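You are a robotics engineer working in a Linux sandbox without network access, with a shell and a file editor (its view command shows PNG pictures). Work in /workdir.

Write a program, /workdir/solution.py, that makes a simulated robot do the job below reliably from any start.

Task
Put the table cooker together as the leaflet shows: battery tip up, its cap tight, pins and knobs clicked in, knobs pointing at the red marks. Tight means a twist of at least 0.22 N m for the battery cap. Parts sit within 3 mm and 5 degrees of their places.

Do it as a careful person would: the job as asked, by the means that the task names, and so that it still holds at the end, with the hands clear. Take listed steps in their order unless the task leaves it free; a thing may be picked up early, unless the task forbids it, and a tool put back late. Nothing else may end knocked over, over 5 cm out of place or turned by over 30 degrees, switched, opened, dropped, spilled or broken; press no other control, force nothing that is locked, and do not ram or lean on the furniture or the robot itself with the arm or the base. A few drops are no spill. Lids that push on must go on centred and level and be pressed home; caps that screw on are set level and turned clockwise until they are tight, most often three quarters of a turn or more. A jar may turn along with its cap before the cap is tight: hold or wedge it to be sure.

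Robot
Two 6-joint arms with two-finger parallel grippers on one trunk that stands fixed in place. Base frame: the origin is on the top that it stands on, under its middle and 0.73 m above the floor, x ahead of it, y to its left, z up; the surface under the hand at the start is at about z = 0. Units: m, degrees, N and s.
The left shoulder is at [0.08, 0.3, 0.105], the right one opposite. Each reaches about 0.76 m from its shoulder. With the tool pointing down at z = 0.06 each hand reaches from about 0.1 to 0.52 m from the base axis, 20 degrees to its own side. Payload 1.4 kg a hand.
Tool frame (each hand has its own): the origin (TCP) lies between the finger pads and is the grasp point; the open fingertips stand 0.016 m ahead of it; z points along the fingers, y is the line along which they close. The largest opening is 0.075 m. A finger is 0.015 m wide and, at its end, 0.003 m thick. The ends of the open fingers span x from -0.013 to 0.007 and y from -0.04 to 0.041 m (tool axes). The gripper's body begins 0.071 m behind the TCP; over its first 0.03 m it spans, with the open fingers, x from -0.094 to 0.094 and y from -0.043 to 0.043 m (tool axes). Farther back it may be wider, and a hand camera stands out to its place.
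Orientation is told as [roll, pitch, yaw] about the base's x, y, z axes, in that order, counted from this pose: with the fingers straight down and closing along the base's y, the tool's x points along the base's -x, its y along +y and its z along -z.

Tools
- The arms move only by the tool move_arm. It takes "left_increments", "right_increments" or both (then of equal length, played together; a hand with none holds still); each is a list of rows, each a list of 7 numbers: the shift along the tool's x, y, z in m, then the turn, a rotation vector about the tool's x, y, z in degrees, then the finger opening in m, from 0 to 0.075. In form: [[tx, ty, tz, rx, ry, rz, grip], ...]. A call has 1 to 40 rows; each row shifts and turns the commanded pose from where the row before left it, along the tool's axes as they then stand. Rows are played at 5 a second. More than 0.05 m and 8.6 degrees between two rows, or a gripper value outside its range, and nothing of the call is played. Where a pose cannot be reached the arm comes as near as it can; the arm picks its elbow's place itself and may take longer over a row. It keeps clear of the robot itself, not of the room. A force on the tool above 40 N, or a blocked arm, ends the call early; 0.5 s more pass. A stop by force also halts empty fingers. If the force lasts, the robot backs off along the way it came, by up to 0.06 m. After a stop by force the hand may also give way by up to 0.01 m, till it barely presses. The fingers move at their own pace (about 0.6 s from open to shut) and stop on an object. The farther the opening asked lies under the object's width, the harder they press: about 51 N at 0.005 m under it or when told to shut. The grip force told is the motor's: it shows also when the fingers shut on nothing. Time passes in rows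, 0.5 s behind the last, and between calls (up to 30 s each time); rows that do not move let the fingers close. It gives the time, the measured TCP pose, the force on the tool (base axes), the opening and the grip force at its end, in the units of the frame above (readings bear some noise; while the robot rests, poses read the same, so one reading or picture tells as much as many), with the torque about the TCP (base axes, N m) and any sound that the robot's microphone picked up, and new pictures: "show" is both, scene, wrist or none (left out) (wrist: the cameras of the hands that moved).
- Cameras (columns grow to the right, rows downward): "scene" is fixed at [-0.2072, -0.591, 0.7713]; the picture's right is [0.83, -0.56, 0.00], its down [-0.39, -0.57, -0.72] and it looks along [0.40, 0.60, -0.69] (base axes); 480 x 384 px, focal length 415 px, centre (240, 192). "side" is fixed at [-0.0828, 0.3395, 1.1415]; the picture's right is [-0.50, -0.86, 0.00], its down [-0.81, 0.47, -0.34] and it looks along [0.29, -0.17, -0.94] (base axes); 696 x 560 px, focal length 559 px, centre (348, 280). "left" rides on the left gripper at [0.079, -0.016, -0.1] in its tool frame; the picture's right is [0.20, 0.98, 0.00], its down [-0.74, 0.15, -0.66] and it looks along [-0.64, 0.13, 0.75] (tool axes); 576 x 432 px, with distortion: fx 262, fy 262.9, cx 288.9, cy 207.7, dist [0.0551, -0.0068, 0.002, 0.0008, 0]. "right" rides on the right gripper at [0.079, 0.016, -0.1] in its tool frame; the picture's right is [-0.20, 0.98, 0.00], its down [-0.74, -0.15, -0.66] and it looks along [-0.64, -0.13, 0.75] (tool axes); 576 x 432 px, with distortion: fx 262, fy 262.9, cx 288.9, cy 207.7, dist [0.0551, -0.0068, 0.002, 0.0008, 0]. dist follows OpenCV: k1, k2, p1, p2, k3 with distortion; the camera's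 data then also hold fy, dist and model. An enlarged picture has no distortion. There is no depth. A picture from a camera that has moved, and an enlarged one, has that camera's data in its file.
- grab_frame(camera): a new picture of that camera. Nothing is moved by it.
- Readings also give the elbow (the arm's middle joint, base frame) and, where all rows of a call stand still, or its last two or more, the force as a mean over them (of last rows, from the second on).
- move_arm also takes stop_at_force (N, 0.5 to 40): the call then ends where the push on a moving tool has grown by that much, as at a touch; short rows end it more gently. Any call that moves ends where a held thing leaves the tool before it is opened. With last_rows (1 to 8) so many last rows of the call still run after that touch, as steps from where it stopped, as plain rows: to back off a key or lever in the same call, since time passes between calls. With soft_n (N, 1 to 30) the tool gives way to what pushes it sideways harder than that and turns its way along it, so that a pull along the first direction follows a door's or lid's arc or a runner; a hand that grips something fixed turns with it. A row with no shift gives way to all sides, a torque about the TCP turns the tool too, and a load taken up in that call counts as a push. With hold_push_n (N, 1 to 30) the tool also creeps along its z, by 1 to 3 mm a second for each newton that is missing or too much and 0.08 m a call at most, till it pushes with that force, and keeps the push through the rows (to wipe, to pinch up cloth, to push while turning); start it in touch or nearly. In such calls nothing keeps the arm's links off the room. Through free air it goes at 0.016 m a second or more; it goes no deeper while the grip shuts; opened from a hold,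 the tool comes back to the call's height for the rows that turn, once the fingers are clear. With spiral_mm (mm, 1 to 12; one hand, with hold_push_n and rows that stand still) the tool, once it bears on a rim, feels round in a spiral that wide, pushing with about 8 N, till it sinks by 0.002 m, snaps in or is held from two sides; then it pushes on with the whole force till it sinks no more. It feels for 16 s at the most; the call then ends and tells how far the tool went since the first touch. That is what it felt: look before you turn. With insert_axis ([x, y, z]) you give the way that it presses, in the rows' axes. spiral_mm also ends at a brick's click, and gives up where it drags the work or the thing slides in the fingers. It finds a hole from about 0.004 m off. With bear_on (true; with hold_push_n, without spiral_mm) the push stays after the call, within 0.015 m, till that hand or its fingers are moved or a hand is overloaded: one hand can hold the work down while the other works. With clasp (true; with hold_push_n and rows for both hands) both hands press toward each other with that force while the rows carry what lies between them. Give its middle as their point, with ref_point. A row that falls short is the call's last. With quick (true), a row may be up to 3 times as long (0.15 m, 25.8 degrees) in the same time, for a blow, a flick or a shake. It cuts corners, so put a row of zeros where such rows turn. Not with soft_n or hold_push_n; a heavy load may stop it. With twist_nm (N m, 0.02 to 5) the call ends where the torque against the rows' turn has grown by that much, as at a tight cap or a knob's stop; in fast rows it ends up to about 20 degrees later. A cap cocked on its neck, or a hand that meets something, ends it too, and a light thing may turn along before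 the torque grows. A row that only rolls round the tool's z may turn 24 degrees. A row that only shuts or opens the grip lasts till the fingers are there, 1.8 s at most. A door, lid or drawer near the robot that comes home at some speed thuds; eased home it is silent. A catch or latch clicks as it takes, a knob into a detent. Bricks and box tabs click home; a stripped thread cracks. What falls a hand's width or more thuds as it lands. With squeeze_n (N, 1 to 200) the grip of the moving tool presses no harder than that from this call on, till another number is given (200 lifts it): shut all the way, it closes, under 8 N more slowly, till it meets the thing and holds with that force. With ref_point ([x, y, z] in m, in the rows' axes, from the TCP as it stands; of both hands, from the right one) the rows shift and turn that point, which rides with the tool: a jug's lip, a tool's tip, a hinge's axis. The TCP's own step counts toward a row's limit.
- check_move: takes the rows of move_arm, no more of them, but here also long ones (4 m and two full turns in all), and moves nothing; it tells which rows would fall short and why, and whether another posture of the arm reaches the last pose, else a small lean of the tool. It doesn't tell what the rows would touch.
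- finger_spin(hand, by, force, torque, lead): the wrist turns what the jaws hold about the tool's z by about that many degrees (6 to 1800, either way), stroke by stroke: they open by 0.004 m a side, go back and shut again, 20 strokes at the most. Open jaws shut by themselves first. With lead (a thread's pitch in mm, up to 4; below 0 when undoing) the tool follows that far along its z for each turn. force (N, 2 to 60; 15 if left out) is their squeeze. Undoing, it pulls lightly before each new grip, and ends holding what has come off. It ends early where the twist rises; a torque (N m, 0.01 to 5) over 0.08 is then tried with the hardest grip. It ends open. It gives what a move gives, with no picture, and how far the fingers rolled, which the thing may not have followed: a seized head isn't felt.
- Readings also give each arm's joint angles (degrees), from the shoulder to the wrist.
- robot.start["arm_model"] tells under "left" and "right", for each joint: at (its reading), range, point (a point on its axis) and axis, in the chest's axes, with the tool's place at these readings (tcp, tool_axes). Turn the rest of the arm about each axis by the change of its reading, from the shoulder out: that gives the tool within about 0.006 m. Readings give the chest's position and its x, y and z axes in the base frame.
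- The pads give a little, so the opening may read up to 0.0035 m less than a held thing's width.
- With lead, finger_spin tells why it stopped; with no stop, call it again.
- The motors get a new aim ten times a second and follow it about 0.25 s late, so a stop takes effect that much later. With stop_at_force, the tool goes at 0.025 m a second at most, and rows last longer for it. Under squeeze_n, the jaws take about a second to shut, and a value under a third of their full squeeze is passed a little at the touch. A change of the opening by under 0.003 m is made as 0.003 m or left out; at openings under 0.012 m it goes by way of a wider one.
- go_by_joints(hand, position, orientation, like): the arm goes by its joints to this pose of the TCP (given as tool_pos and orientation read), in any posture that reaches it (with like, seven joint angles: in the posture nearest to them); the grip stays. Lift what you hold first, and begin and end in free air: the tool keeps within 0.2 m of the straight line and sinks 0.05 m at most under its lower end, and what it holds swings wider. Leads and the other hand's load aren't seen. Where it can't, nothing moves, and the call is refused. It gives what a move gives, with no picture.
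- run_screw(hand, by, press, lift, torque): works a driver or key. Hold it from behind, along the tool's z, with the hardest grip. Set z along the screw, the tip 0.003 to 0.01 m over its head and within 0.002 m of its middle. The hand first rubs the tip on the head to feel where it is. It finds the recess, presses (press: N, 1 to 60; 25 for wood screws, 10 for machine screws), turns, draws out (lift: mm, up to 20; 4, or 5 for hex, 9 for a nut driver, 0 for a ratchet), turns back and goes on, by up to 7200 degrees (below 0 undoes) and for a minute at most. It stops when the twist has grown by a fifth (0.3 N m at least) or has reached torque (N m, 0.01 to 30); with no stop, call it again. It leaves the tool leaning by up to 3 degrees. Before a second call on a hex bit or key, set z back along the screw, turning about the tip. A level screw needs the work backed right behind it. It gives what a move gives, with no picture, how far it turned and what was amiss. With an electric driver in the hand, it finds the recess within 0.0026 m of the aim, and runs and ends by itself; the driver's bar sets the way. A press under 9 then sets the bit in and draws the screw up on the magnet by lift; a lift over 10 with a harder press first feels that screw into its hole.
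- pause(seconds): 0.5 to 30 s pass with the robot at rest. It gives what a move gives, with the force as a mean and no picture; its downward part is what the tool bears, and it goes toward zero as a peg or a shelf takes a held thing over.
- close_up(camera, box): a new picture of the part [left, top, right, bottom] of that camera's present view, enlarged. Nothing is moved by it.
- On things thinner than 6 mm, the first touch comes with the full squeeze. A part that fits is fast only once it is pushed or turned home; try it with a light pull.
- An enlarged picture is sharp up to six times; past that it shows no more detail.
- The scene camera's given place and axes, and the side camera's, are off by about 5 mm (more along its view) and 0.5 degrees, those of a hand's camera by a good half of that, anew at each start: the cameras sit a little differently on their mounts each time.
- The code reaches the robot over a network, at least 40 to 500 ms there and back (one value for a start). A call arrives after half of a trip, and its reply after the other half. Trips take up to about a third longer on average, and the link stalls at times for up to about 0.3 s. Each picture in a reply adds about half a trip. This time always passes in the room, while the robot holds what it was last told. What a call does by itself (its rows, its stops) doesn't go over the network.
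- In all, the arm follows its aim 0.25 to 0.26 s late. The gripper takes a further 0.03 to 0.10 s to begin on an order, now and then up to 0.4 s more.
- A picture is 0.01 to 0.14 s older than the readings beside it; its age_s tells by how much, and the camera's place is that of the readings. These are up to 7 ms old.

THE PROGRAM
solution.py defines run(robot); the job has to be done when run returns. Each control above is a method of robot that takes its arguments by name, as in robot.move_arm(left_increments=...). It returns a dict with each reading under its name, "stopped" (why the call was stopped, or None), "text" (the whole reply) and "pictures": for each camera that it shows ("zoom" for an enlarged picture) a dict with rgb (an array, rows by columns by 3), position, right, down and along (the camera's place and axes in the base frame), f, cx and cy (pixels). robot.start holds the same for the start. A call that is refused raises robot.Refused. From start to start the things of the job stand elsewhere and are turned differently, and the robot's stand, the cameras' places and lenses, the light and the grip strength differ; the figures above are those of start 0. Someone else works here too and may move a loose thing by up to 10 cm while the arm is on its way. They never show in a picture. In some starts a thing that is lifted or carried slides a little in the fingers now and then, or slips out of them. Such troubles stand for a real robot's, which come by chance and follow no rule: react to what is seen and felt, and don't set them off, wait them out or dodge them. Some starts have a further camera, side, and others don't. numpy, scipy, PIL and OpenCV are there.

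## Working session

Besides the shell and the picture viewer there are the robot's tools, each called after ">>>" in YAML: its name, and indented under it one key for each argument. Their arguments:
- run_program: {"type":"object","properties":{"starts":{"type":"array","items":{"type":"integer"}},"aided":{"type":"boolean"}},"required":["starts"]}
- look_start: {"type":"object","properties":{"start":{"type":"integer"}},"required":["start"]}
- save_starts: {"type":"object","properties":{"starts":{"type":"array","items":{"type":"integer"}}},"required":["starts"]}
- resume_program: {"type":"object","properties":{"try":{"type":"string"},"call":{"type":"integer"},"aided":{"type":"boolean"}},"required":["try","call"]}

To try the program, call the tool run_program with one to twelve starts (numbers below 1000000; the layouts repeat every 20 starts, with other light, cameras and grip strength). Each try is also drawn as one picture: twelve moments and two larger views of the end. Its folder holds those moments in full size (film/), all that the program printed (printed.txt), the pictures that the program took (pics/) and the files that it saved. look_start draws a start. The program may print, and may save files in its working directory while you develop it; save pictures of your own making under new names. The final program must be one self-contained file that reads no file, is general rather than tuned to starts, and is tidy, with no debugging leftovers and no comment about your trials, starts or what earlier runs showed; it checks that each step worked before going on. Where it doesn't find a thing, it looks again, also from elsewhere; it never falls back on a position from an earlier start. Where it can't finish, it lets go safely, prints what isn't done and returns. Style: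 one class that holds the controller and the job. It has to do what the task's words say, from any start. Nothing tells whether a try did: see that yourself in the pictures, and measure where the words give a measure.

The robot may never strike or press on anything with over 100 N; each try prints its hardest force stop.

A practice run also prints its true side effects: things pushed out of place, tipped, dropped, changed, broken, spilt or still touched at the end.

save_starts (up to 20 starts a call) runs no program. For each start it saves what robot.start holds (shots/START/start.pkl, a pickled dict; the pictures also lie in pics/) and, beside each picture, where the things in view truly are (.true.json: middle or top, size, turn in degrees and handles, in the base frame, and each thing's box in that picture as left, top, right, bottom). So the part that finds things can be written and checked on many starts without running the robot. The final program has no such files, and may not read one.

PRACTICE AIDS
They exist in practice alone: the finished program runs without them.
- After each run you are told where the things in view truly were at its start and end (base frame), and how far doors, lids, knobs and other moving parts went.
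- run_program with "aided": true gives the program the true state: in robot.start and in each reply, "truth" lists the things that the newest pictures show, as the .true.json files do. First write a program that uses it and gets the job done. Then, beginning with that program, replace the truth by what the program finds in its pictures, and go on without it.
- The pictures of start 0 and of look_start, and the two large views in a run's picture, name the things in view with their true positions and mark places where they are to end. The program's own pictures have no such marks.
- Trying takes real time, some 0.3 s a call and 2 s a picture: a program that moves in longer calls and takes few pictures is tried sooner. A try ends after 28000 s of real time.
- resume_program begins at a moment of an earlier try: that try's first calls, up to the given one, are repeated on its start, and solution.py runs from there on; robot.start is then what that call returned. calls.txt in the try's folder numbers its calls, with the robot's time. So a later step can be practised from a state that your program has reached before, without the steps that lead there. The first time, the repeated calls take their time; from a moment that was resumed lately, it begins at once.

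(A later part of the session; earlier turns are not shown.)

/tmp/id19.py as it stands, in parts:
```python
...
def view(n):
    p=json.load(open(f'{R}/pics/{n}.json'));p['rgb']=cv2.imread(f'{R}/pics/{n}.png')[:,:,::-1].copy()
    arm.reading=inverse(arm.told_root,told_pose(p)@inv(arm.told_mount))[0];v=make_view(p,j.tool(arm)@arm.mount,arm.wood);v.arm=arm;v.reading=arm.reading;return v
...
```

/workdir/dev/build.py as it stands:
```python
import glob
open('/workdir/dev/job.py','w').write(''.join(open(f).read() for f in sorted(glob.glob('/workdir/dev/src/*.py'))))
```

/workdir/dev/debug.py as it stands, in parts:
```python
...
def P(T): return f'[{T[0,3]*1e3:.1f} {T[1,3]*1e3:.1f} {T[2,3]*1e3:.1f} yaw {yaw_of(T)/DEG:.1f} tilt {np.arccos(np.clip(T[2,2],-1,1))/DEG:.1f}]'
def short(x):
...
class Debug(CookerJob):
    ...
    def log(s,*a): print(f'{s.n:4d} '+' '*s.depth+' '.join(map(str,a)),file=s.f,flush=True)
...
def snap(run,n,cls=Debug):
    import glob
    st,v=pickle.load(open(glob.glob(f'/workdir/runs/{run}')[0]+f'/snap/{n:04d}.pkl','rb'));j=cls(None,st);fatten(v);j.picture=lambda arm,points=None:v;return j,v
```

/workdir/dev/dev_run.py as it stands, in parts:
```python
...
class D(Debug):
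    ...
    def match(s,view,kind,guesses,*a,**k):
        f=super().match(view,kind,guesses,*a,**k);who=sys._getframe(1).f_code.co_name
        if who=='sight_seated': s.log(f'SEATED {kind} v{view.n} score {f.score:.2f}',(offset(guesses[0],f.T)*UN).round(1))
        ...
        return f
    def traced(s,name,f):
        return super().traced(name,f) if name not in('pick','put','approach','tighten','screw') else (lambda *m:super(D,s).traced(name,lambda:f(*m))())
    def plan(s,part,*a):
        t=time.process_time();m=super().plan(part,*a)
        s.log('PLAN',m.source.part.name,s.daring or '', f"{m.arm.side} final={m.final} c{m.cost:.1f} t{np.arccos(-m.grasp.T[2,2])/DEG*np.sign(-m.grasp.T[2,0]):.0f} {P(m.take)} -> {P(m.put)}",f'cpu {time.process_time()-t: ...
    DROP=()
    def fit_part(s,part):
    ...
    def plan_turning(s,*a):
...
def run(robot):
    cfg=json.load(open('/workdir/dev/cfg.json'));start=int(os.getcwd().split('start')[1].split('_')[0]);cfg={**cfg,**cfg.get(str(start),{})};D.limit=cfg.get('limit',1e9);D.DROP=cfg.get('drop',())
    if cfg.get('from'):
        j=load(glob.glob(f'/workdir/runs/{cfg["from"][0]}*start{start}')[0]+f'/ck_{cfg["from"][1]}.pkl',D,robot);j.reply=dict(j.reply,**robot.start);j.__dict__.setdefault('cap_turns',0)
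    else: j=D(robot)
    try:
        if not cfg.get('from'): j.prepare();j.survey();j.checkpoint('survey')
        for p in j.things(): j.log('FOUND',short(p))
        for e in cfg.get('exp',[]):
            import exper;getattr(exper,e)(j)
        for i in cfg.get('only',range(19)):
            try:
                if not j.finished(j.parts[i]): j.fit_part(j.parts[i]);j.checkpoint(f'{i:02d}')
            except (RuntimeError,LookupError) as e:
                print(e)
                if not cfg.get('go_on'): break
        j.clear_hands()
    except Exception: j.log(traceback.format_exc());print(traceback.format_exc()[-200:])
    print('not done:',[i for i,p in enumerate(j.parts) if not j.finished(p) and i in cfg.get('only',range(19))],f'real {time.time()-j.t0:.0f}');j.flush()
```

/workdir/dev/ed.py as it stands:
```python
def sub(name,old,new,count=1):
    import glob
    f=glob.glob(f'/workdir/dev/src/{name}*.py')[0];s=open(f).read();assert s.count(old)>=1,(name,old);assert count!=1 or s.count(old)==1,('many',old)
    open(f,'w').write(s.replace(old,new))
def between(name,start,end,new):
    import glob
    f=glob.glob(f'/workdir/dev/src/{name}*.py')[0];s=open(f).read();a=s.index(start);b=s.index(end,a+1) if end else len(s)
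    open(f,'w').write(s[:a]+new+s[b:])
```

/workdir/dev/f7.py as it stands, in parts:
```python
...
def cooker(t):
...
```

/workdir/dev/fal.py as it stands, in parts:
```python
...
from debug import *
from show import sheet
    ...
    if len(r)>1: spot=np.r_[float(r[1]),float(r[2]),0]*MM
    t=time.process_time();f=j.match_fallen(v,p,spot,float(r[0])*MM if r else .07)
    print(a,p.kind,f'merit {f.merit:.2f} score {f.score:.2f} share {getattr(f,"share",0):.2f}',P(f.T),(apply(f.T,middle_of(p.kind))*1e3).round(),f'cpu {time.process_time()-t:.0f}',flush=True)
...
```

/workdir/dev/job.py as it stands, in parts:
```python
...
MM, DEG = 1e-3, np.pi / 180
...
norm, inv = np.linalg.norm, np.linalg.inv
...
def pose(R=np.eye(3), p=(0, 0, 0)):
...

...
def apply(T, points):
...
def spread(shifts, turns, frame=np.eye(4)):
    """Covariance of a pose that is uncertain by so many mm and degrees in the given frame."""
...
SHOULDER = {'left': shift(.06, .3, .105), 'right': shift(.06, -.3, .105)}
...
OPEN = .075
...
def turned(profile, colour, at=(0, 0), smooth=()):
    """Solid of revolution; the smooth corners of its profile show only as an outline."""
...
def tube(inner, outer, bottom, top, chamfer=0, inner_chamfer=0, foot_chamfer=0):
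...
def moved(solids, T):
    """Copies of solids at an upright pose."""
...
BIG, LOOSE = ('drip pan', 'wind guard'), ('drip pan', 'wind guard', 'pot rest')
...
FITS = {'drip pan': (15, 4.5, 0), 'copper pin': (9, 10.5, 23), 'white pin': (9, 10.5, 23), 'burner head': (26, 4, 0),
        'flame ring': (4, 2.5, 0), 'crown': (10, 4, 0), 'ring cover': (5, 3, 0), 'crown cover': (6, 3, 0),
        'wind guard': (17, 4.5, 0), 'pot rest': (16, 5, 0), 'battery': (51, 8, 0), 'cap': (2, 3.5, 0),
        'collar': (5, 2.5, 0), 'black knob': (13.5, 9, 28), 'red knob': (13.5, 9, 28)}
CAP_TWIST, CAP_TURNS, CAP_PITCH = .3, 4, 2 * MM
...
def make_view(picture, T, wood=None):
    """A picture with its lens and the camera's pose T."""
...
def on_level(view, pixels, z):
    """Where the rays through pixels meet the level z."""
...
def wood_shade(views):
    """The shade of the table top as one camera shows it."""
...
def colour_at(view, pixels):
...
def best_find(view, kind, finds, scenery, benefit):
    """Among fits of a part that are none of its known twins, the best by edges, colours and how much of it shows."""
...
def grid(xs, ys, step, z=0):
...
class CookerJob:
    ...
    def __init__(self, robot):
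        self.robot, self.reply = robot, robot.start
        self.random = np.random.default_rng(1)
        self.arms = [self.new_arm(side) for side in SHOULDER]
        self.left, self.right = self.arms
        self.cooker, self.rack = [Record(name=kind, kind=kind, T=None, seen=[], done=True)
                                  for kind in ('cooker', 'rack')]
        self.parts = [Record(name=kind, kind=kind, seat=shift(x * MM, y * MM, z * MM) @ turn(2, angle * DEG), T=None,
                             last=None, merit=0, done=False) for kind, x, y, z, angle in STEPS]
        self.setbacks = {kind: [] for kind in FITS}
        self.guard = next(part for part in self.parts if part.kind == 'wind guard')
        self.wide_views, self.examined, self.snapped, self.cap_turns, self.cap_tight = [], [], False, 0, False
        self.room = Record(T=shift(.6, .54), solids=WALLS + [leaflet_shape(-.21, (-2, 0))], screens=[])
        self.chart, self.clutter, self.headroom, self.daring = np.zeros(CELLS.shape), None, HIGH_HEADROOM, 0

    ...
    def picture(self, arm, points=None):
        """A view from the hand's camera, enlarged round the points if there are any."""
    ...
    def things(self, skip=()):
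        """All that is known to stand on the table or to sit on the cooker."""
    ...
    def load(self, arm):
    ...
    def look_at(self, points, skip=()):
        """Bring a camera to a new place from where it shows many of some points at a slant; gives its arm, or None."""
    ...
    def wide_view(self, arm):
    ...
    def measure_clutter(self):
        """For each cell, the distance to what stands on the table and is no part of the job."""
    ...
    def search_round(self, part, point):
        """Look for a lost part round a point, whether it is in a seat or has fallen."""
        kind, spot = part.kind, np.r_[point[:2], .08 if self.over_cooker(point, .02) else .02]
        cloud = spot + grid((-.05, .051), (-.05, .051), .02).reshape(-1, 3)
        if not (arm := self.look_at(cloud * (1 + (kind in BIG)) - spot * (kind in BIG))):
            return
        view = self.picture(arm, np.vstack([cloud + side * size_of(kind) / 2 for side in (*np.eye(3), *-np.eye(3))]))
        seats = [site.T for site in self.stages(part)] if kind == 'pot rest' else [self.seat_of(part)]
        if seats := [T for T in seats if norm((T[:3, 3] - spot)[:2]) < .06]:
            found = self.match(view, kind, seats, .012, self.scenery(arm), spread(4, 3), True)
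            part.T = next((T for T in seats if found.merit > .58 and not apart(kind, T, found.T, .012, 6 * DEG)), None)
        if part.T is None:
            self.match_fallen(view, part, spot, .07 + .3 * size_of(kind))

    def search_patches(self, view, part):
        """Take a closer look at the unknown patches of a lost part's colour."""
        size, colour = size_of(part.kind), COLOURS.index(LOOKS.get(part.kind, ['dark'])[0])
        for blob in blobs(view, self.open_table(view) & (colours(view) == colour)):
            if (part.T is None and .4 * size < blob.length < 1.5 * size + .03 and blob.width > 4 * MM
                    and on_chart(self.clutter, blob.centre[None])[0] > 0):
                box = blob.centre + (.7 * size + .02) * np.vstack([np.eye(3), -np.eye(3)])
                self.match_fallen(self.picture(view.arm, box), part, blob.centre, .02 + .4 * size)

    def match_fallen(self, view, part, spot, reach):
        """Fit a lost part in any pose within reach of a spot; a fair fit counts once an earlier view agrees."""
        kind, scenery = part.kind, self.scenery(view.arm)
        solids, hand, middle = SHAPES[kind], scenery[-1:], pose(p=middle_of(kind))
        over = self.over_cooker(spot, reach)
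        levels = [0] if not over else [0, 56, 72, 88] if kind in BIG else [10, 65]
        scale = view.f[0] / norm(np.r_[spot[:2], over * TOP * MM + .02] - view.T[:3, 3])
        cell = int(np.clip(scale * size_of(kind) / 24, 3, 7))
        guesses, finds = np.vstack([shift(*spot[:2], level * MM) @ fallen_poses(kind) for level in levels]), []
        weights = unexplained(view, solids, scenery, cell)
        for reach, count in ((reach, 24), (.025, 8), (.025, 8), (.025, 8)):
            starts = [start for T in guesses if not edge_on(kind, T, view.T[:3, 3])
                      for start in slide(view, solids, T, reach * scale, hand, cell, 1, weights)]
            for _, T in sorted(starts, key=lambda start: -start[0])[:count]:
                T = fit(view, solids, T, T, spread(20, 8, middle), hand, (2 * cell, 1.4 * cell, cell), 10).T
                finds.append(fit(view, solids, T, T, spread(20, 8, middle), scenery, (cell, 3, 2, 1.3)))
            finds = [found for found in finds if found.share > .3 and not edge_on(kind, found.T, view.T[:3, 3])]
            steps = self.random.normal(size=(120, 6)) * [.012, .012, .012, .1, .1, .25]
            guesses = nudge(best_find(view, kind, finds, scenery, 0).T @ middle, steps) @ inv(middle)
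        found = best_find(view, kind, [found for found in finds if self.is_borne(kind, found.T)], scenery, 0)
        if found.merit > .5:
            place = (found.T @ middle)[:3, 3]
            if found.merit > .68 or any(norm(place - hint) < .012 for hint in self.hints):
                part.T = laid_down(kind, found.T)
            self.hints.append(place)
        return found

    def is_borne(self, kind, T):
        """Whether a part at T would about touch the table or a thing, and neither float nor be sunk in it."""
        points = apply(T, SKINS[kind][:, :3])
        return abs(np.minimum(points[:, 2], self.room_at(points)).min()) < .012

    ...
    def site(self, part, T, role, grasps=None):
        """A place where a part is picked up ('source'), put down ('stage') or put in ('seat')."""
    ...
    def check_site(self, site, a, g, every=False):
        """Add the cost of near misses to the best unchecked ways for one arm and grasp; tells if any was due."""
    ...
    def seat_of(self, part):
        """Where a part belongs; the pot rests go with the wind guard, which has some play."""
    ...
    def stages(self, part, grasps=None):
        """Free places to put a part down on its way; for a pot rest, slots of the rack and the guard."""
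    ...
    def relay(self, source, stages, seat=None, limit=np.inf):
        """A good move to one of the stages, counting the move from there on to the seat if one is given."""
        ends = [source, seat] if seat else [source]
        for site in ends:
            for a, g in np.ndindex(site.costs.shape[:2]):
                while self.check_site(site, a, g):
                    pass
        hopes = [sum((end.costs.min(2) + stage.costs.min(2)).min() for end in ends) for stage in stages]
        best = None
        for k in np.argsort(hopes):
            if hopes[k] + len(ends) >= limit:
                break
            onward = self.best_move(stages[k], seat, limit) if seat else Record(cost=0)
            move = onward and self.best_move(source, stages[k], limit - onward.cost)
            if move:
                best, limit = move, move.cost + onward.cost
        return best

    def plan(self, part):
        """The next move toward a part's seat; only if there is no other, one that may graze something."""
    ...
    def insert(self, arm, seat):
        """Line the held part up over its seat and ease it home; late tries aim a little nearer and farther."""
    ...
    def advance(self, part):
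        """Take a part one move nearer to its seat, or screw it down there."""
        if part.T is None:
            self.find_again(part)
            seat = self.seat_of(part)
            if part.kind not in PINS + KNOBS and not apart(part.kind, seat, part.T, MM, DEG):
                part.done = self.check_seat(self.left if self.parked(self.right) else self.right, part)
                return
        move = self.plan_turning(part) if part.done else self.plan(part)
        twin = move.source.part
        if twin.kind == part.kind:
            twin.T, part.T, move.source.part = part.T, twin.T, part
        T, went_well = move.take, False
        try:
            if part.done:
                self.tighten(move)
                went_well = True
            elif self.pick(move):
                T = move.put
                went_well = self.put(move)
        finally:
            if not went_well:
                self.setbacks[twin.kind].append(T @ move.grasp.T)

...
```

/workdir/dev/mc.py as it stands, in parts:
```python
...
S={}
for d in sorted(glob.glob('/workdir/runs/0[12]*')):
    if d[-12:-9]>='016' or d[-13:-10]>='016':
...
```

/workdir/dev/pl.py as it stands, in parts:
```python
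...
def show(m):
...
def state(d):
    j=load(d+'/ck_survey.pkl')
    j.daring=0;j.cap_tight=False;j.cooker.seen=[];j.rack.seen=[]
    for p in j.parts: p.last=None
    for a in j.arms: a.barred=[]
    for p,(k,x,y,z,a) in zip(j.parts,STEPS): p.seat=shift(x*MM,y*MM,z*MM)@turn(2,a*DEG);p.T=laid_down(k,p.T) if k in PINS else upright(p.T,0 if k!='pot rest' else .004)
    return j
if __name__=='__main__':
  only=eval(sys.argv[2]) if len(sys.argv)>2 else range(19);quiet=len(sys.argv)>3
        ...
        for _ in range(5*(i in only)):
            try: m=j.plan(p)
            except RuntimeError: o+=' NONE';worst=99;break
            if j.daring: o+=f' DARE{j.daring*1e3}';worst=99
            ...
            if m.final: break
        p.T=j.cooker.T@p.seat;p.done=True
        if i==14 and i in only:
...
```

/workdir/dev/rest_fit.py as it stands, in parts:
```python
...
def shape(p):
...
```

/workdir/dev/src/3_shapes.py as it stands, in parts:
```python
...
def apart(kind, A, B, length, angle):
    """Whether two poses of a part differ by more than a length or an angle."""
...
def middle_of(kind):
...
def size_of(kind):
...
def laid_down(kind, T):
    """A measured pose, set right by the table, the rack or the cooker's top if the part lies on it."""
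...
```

View /tmp/a.png

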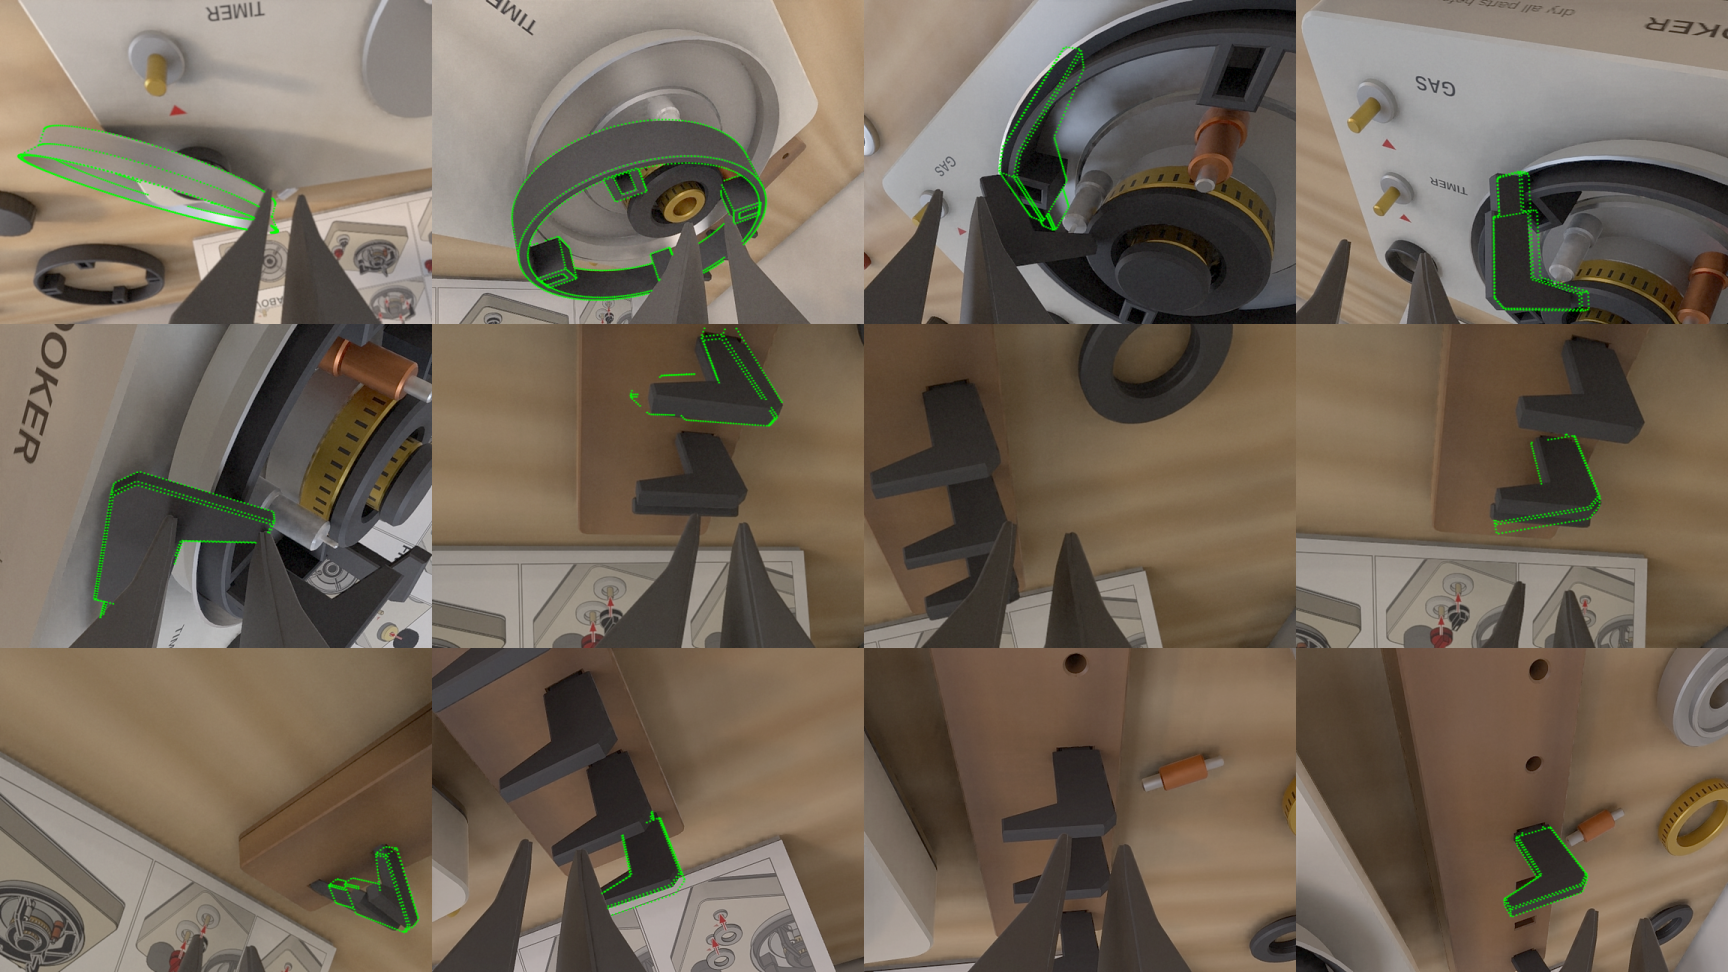

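```bash
cd /workdir/dev; python - <<'EOF'
from ed import *
between('8',"        seats = [site.T for site in self.stages(part)] if kind","    def search_patches",'''        if seats := [T for T in self.seats_for(part) if norm((T[:3, 3] - spot)[:2]) < .06]:
            self.consider(part, self.match(view, kind, seats, .012, self.scenery(arm), spread(5, 4), True), .58)
        if part.T is None:
            self.consider(part, self.match_fallen(view, kind, spot, .07 + .3 * size_of(kind)), .68)

    def seats_for(self, part):
        return [site.T for site in self.stages(part)] if part.kind == 'pot rest' else [self.seat_of(part)]

    def consider(self, part, found, good):
        """Take a fit for a lost part if it is a good one, or a fair one with which an earlier view agrees."""
        if found.merit > .5:
            place = apply(found.T, middle_of(part.kind))
            if found.merit > good or any(norm(place - hint) < .012 and call < self.calls for hint, call in self.hints):
                seats = (T for T in self.seats_for(part) if not apart(part.kind, T, found.T, .012, 7 * DEG))
                part.T = next(seats, laid_down(part.kind, found.T))
            self.hints.append((place, self.calls))

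''')
sub('8',"""any(norm(place - hint) < .012 and call < self.calls for hint, call in self.hints):""","""any(norm(place - hint) < .012 and then is not self.reply for hint, then in self.hints):""")
sub('8',"self.hints.append((place, self.calls))","self.hints.append((place, self.reply))")
sub('8',"""                self.match_fallen(self.picture(view.arm, box), part, blob.centre, .02 + .4 * size)
""","""                close = self.picture(view.arm, box)
                self.consider(part, self.match_fallen(close, part.kind, blob.centre, .02 + .4 * size), .68)
""")
sub('8','''    def match_fallen(self, view, part, spot, reach):
        """Fit a lost part in any pose within reach of a spot; a fair fit counts once an earlier view agrees."""
        kind, scenery = part.kind, self.scenery(view.arm)
''','''    def match_fallen(self, view, kind, spot, reach):
        """The best fit of a part that may lie in any way within reach of a spot, on the table or on the cooker."""
        scenery = self.scenery(view.arm)
''')
between('8',"        found = best_find(view, kind, [found for found in finds if self.is_borne","    def is_borne",'''        return best_find(view, kind, [found for found in finds if self.is_borne(kind, found.T)], scenery, 0)

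''')
sub('8',"""        cloud = spot + grid((-.05, .051), (-.05, .051), .02).reshape(-1, 3)
        if not (arm := self.look_at(cloud * (1 + (kind in BIG)) - spot * (kind in BIG))):""","""        cloud = spot + grid((-.05, .051), (-.05, .051), .02).reshape(-1, 3) * (1.8 if kind in BIG else 1)
        if not (arm := self.look_at(cloud)):""")
sub('6',"""        self.wide_views, self.examined, self.snapped, self.cap_turns, self.cap_tight = [], [], False, 0, False
""","""        self.wide_views, self.examined, self.hints = [], [], []
        self.snapped, self.cap_turns, self.cap_tight = False, 0, False
""")
s=open('fal.py').read().replace("j.match_fallen(v,p,","j.match_fallen(v,p.kind,");open('fal.py','w').write(s)
s=open('dev_run.py').read().replace("    def traced(s,name,f):","""    def match_fallen(s,view,kind,*a):
        t=time.process_time();f=super().match_fallen(view,kind,*a);s.log(f'match fallen {kind} v{view.n} merit {f.merit:.2f} score {f.score:.2f}',P(f.T),f'cpu {time.process_time()-t:.0f}');return f
    def traced(s,name,f):""");open('dev_run.py','w').write(s)
EOF
python build.py; grep -n "fit_part\|PLAN\|advance" ../runs/023_start110/log.txt | tail -32 | cut -c1-170 | grep -v "> advance" | uniq -f3 | tail -14
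```

```text
414: 389  ! advance: RuntimeError('the hands cannot get at the pot rest')
461: 406 ! fit_part: RuntimeError('the pot rest could not be fitted: the hands cannot get at the pot rest')
```

```bash
cd /workdir/dev; sed -n 408,416p ../runs/023_start110/log.txt | cut -c1-170; cat > /tmp/t.py <<'EOF'
import sys,os;sys.path.insert(0,'/workdir/dev');os.chdir('/tmp')
from pl import *
j=load('/workdir/runs/023_start110/ck_11.pkl')
for t in j.things(): 
    if t.kind in('pot rest','rack','cooker','wind guard','copper pin'): print(short(t),t.done)
p=j.parts[12];print(P(j.seat_of(p)),[len(a.barred) for a in j.arms])
for j.daring in (0,.005):
  for T,role in((p.T,'source'),(j.seat_of(p),'seat')):
    s=j.site(p,T,role);pre=(s.costs<np.inf).sum((1,2))
    for a,g in np.ndindex(s.costs.shape[:2]):
        while j.check_site(s,a,g): pass
    print(role,pre,[(a,g,round(s.costs[a,g].min(),1)) for a,g in np.ndindex(s.costs.shape[:2]) if s.costs[a,g].min()<np.inf])
try: print(show(j.plan(p)))
except Exception as e: print(e)
EOF
python /tmp/t.py | sed 's/np.float64//g'
```

```text
 389   < put None cpu 6.0
 389  < advance None cpu 25.6
 389 < fit_part None cpu 27.2
 389 CHECKPOINT 11 real 1241 cpu 152 clock 879.2 rss 354 at 10:28:40
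 389 > fit_part pot rest[438.7 298.6 -22.0 yaw 81.4 tilt 35.6] 
 389  > advance pot rest[438.7 298.6 -22.0 yaw 81.4 tilt 35.6] 
 389  ! advance: RuntimeError('the hands cannot get at the pot rest')
 389  > recover  
 391  > advance pot rest[438.7 298.6 -22.0 yaw 81.4 tilt 35.6] 
cooker[333.1 169.2 0.0 yaw 5.9 tilt 0.0] True
rack[396.6 340.2 0.0 yaw -0.3 tilt 0.0] True
copper pin[374.7 371.1 5.5 yaw 110.0 tilt 90.0] False
wind guard[333.4 168.1 57.3 yaw 141.4 tilt 0.0] True
pot rest[295.9 121.7 64.0 yaw 50.8 tilt 0.0] True
pot rest[371.0 216.0 64.0 yaw -128.6 tilt 0.0] True
pot rest[379.4 130.7 64.0 yaw 140.8 tilt 0.0] True
pot rest[438.7 298.6 -22.0 yaw 81.4 tilt 35.6] False
[286.5 205.5 64.0 yaw -38.6 tilt 0.0] [0, 0]
source [23  0] []
seat [15  0] [(0, 8, (1.5)), (0, 10, (0.1)), (0, 12, (0.5)), (0, 14, (1.7)), (0, 16, (3.7)), (0, 18, (6.8)), (0, 22, (0.6)), (0, 42, (4.9)), (0, 43, (5.3)), (0, 44, (6.3)), (0, 51, (5.5)), (0, 52, (5.8)), (0, 53, (6.8))]
source [24  0] []
seat [16  0] [(0, 8, (0.4)), (0, 10, (0.0)), (0, 12, (0.5)), (0, 14, (1.7)), (0, 16, (3.7)), (0, 18, (6.8)), (0, 20, (1.3)), (0, 22, (0.1)), (0, 42, (4.4)), (0, 43, (4.6)), (0, 44, (5.5)), (0, 45, (9.1)), (0, 51, (4.8)), (0, 52, (5.1)), (0, 53, (6.0)), (0, 54, (9.4))]
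the hands cannot get at the pot rest
```

```bash
cd /workdir/dev; python - <<'EOF'
from ed import *
sub('9b',"""        move = self.plan_turning(part) if part.done else self.plan(part)
""","""        move = self.plan_turning(part) if part.done else self.plan(part)
        if not move:
            part.last, part.T = part.T, None
            raise RuntimeError(f'the hands cannot get at the {part.name}')
""")
sub('9a',"""            if move:
                return move
        raise RuntimeError(f'the hands cannot get at the {part.name}')
""","""            if move:
                return move
        return None
""")
s=open('pl.py').read()
s=s.replace("    return j\nif __name__","    j.redraw_chart=j.measure_room=lambda:0;j.measure_clutter();j.setbacks={k:[] for k in FITS}\n    return j\nif __name__")
s=s.replace("            try: m=j.plan(p)\n            except RuntimeError: o+=' NONE';worst=99;break","            if not (m:=j.plan(p)): o+=' NONE';worst=99;break")
open('pl.py','w').write(s)
s=open('mc.py').read()
s=s.replace("            try: m=j.plan(p)\n            except RuntimeError: o+=' NONE';bad=True;break","            if not (m:=j.plan(p)): o+=' NONE';bad=True;break").replace("p.T=j.cooker.T@p.seat;","p.T=j.seat_of(p);").replace("'/workdir/runs/0[12]*'","'/workdir/runs/0[1-9]*'")
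open('mc.py','w').write(s)
s=open('dev_run.py').read()
s=s.replace("""m=super().plan(part,*a)
""","""m=super().plan(part,*a)
        if not m: return None
""");open('dev_run.py','w').write(s)
EOF
python build.py; cat > /tmp/t.py <<'EOF'
import sys,os;sys.path.insert(0,'/workdir/dev');os.chdir('/tmp')
from pl import *
for s,n,i,r in ((103,651,12,.07),(118,658,8,.07),(114,576,13,.07),(106,330,0,.14)):
    j,v=snap(f'023*start{s}',n);p=j.parts[i];p.T=None;j.FITS=False;v.arm=j.left if v.arm.side=='left' else j.right
    spot=on_level(v,v.size/2,.076 if i!=13 else .02)
    f=j.match_fallen(v,p.kind,spot,r);p.T=laid_down(p.kind,f.T);o=f'{s} {p.kind} {f.merit:.2f}';t=time.time()
    for a in j.arms: a.reading=a.park-a.zero;a.barred=[]
    for k in range(5):
        m=j.plan(p)
        if not m: o+=' NONE';break
        o+=f' D{j.daring*1e3:.0f} '+show(m);p.T=m.target.T
        if m.final: break
    print(o,round(time.time()-t))
EOF
python /tmp/t.py; (python mc.py 'range(19)' 3 'range(0,20,2)' > /tmp/m0.txt 2>&1 &); timeout 560 python mc.py 'range(19)' 3 'range(1,20,2)' > /tmp/m1.txt 2>&1; cat /tmp/m0.txt /tmp/m1.txt | cut -c1-300
```

```text
103 pot rest 0.76 D5 l c20.6 t-45 1
118 wind guard 0.76 D0 l c2.8 t20 0
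114 battery 0.73 D0 r>stage c0.0 t0 D0 r c1.6 t20 3
106 drip pan 0.61 D0 l c1.5 t-29 0
Still running in the background as job /tmp/bash_jobs.1000/b5096c71b378 (pid 11247).
```

```bash
cat /tmp/m0.txt /tmp/m1.txt | cut -c1-330; pgrep -af mc.py
```

```text
0 [21, 23, 23] 
2 [21, 22, 21] 
4 [24, 23, 24] 
6 [24, 24, 24] 
8 [22, 23, 22] 
10 [20, 21, 20] 
12 [21, 21, 21] 
14 [21, 21, 21] 
16 [24, 24, 24] 
1 [23, 25, 23] 
3 [20, 20, 20] 
5 [21, 21, 22] [2 q3 -1.2] 16: D5 r c12.6 t-44
7 [23, 23, 23] 
9 [20, 21, 20] 
11 [21, 22, 21] 
13 [25, 24, 23] 
15 [23, 23, 23] 
```

```bash
cd /workdir/dev; pkill -f mc.py; cat > lint.py <<'EOF'
import ast,re,builtins,dis,sys
src=open('/workdir/dev/job.py').read();tree=ast.parse(src);ns={};exec(compile(src,'job','exec'),ns)
def walk(c):
    for i in dis.get_instructions(c):
        if i.opname=='LOAD_GLOBAL' and i.argval not in ns and not hasattr(builtins,i.argval): print('undefined',i.argval,c.co_name)
    for k in c.co_consts:
        if hasattr(k,'co_code'): walk(k)
walk(compile(src,'job','exec'))
stored={n.attr for n in ast.walk(tree) if isinstance(n,ast.Attribute) and isinstance(n.ctx,ast.Store)}
for a in set(re.findall(r'self\.(\w+)',src))-stored-set(dir(ns['CookerJob'])): print('no attr',a)
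for name in [k for k in ns if not k.startswith('__')]+[k for k in vars(ns['CookerJob']) if not k.startswith('__')]:
    if len(re.findall(r'\b'+name+r'\b',src))<2: print('unused',name)
import inspect
for n in ast.walk(tree):
    if isinstance(n,ast.Call) and not any(isinstance(a,ast.Starred) for a in n.args) and all(k.arg for k in n.keywords):
        f=None
        if isinstance(n.func,ast.Attribute) and getattr(n.func.value,'id','')=='self' and hasattr(ns['CookerJob'],n.func.attr): f,ex=getattr(ns['CookerJob'],n.func.attr),[0]
        elif isinstance(n.func,ast.Name) and inspect.isfunction(ns.get(n.func.id)): f,ex=ns[n.func.id],[]
        if f:
            try: inspect.signature(f).bind(*ex,*n.args,**{k.arg:0 for k in n.keywords})
            except TypeError as e: print('call',n.lineno,e)
for i,l in enumerate(src.split('\n')):
    if len(l)>120: print('long',i+1,len(l))
print(src.count('\n'),'lines')
EOF
python lint.py; cat /tmp/m0.txt | tail -1; echo '{"limit":5400,"go_on":1}' > cfg.json; python - <<'EOF'
s=open('/workdir/dev/dev_run.py').read()
s=s.replace("""                if not cfg.get('go_on'): break
""","""                if not cfg.get('go_on'): break
            except Quit: raise
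            except Exception: j.log(traceback.format_exc());print(traceback.format_exc()[-200:]);break
""");open('/workdir/dev/dev_run.py','w').write(s)
EOF
sed -n '/def find_again/,/def over_cooker/p' src/8*
```

```text
long 437 128
long 943 124
long 1124 122
long 1817 124
long 2031 121
long 2161 121
long 2405 122
2510 lines
18 [21, 23, 22] 
    def find_again(self, part):
        """Look for a part that is not where it was, first round its last place, then farther and farther off."""
        last = (self.cooker.T if part.last is None else part.last)[:3, 3]
        self.headroom, self.hints = HIGH_HEADROOM, []
        for radius, count in ((0, 2), (.06, 4), (.11, 8), (.4, 25)):
            for point in last + radius * turn(2, np.linspace(0, 2 * np.pi, 6)[:5 if radius else 2])[:, :3, 0]:
                if part.T is None and (not radius or self.over_cooker(point, .02)):
                    self.search_round(part, point)
            self.search(np.exp(-norm((CELLS - last)[..., :2], axis=2) / (.06 + radius)) + 1e-3, [part], count)
        self.headroom = HEADROOM
        if part.T is None:
            raise LookupError(f'the {part.name} is nowhere to be seen')

    def over_cooker(self, point, margin):
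```

```bash
cd /workdir/dev; python - <<'EOF'
from ed import *
between('7',"    def wide_view(self","    def sight_fingers",'''    def wide_view(self, arm):
        """A whole view; until the survey ends it is kept, and tells how the camera shows the table."""
        view = self.picture(arm)
        if self.clutter is None:
            for earlier in self.wide_views:
                earlier.blurred.clear()
            self.wide_views.append(view)
            arm.wood = view.wood = wood_shade([v for v in self.wide_views if v.arm is arm][:6])
        return view

''')
EOF
python build.py; for n in $(python lint.py | awk '/^long/{print $2}'); do sed -n ${n}p job.py; done
```

```text
    'ring cover': [turned([(18.5, 5), (28, 5), (29.5, 6.5), (29.5, 10.5), (28, 12), (18.5, 12), (17, 10.5), (17, 6.5)], 'dark'),
    coloured, known = [mask.reshape(shape).astype(np.float32) for mask in (np.isin(colour_at(view, pixels), wanted), known)]
        return Record(side=side, home=reading, reading=reading, aim=reading, zero=np.zeros(6), sag=np.zeros(6), grip=OPEN,
            if found.merit > good or any(norm(place - hint) < .012 and then is not self.reply for hint, then in self.hints):
        return self.relay(source, slots) or next(filter(None, (self.relay(source, spots, slot) for slot in slots)), None)
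        """Bring the open fingers round a part; gives its pose as it is seen from there, or None if things have moved."""
            cap.T = pose(cap.T[:3, :3], (self.cooker.T @ cap.seat)[:3, 3] - Z * CAP_PITCH * np.clip(self.cap_turns, 0, 2))
```

```bash
cd /workdir/dev; python - <<'EOF'
from ed import *
sub('3',"""(28, 12), (18.5, 12), (17, 10.5), (17, 6.5)], 'dark'),
                   turned(tube(17, 19.5, 0, 5), 'dark')],""","""(28, 12), (18.5, 12), (17, 10.5),
                           (17, 6.5)], 'dark'), turned(tube(17, 19.5, 0, 5), 'dark')],""")
sub('5',"""    coloured, known = [mask.reshape(shape).astype(np.float32) for mask in (np.isin(colour_at(view, pixels), wanted), known)]
    weights = coloured * (1 - .6 * cv2.dilate(known, np.ones((3, 3))))
""","""    known = cv2.dilate(known.reshape(shape).astype(np.float32), np.ones((3, 3)))
    weights = np.isin(colour_at(view, pixels), wanted).reshape(shape) * (1 - .6 * known)
""")
sub('6',"""zero=np.zeros(6), sag=np.zeros(6), grip=OPEN,
                      told_root=SHOULDER[side], root=SHOULDER[side], told_mount=mount, mount=mount,
                      lens=make_view(picture, mount), wood=None,""","""zero=np.zeros(6), sag=np.zeros(6),
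                      told_root=SHOULDER[side], root=SHOULDER[side], told_mount=mount, mount=mount,
                      lens=make_view(picture, mount), wood=None, grip=OPEN,""")
sub('8',"""            if found.merit > good or any(norm(place - hint) < .012 and then is not self.reply for hint, then in self.hints):
""","""            agreed = any(norm(place - hint) < .012 and then is not self.reply for hint, then in self.hints)
            if found.merit > good or agreed:
""")
sub('9a',"""        return self.relay(source, slots) or next(filter(None, (self.relay(source, spots, slot) for slot in slots)), None)
""","""        detours = filter(None, (self.relay(source, spots, slot) for slot in slots))
        return self.relay(source, slots) or next(detours, None)
""")
sub('9b',"gives its pose as it is seen from there, or None if things have moved.","gives its pose as seen from there, or None if things have moved.")
sub('9b',"""            cap.T = pose(cap.T[:3, :3], (self.cooker.T @ cap.seat)[:3, 3] - Z * CAP_PITCH * np.clip(self.cap_turns, 0, 2))
""","""            cap.T = pose(cap.T[:3, :3], self.seat_of(cap)[:3, 3] - Z * CAP_PITCH * np.clip(self.cap_turns, 0, 2))
""")
EOF
python build.py; python lint.py; python fal.py 023 114:576:13; cp job.py job_v024.py; cat ../solution.py
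```

```text
2514 lines
114:576:13 battery merit 0.73 score 0.78 share 0.67 [457.1 -353.9 13.2 yaw 61.1 tilt 89.8] [ 430. -339.   13.] cpu 6
import sys;sys.path.insert(0,'/workdir/dev')
from dev_run import run
```

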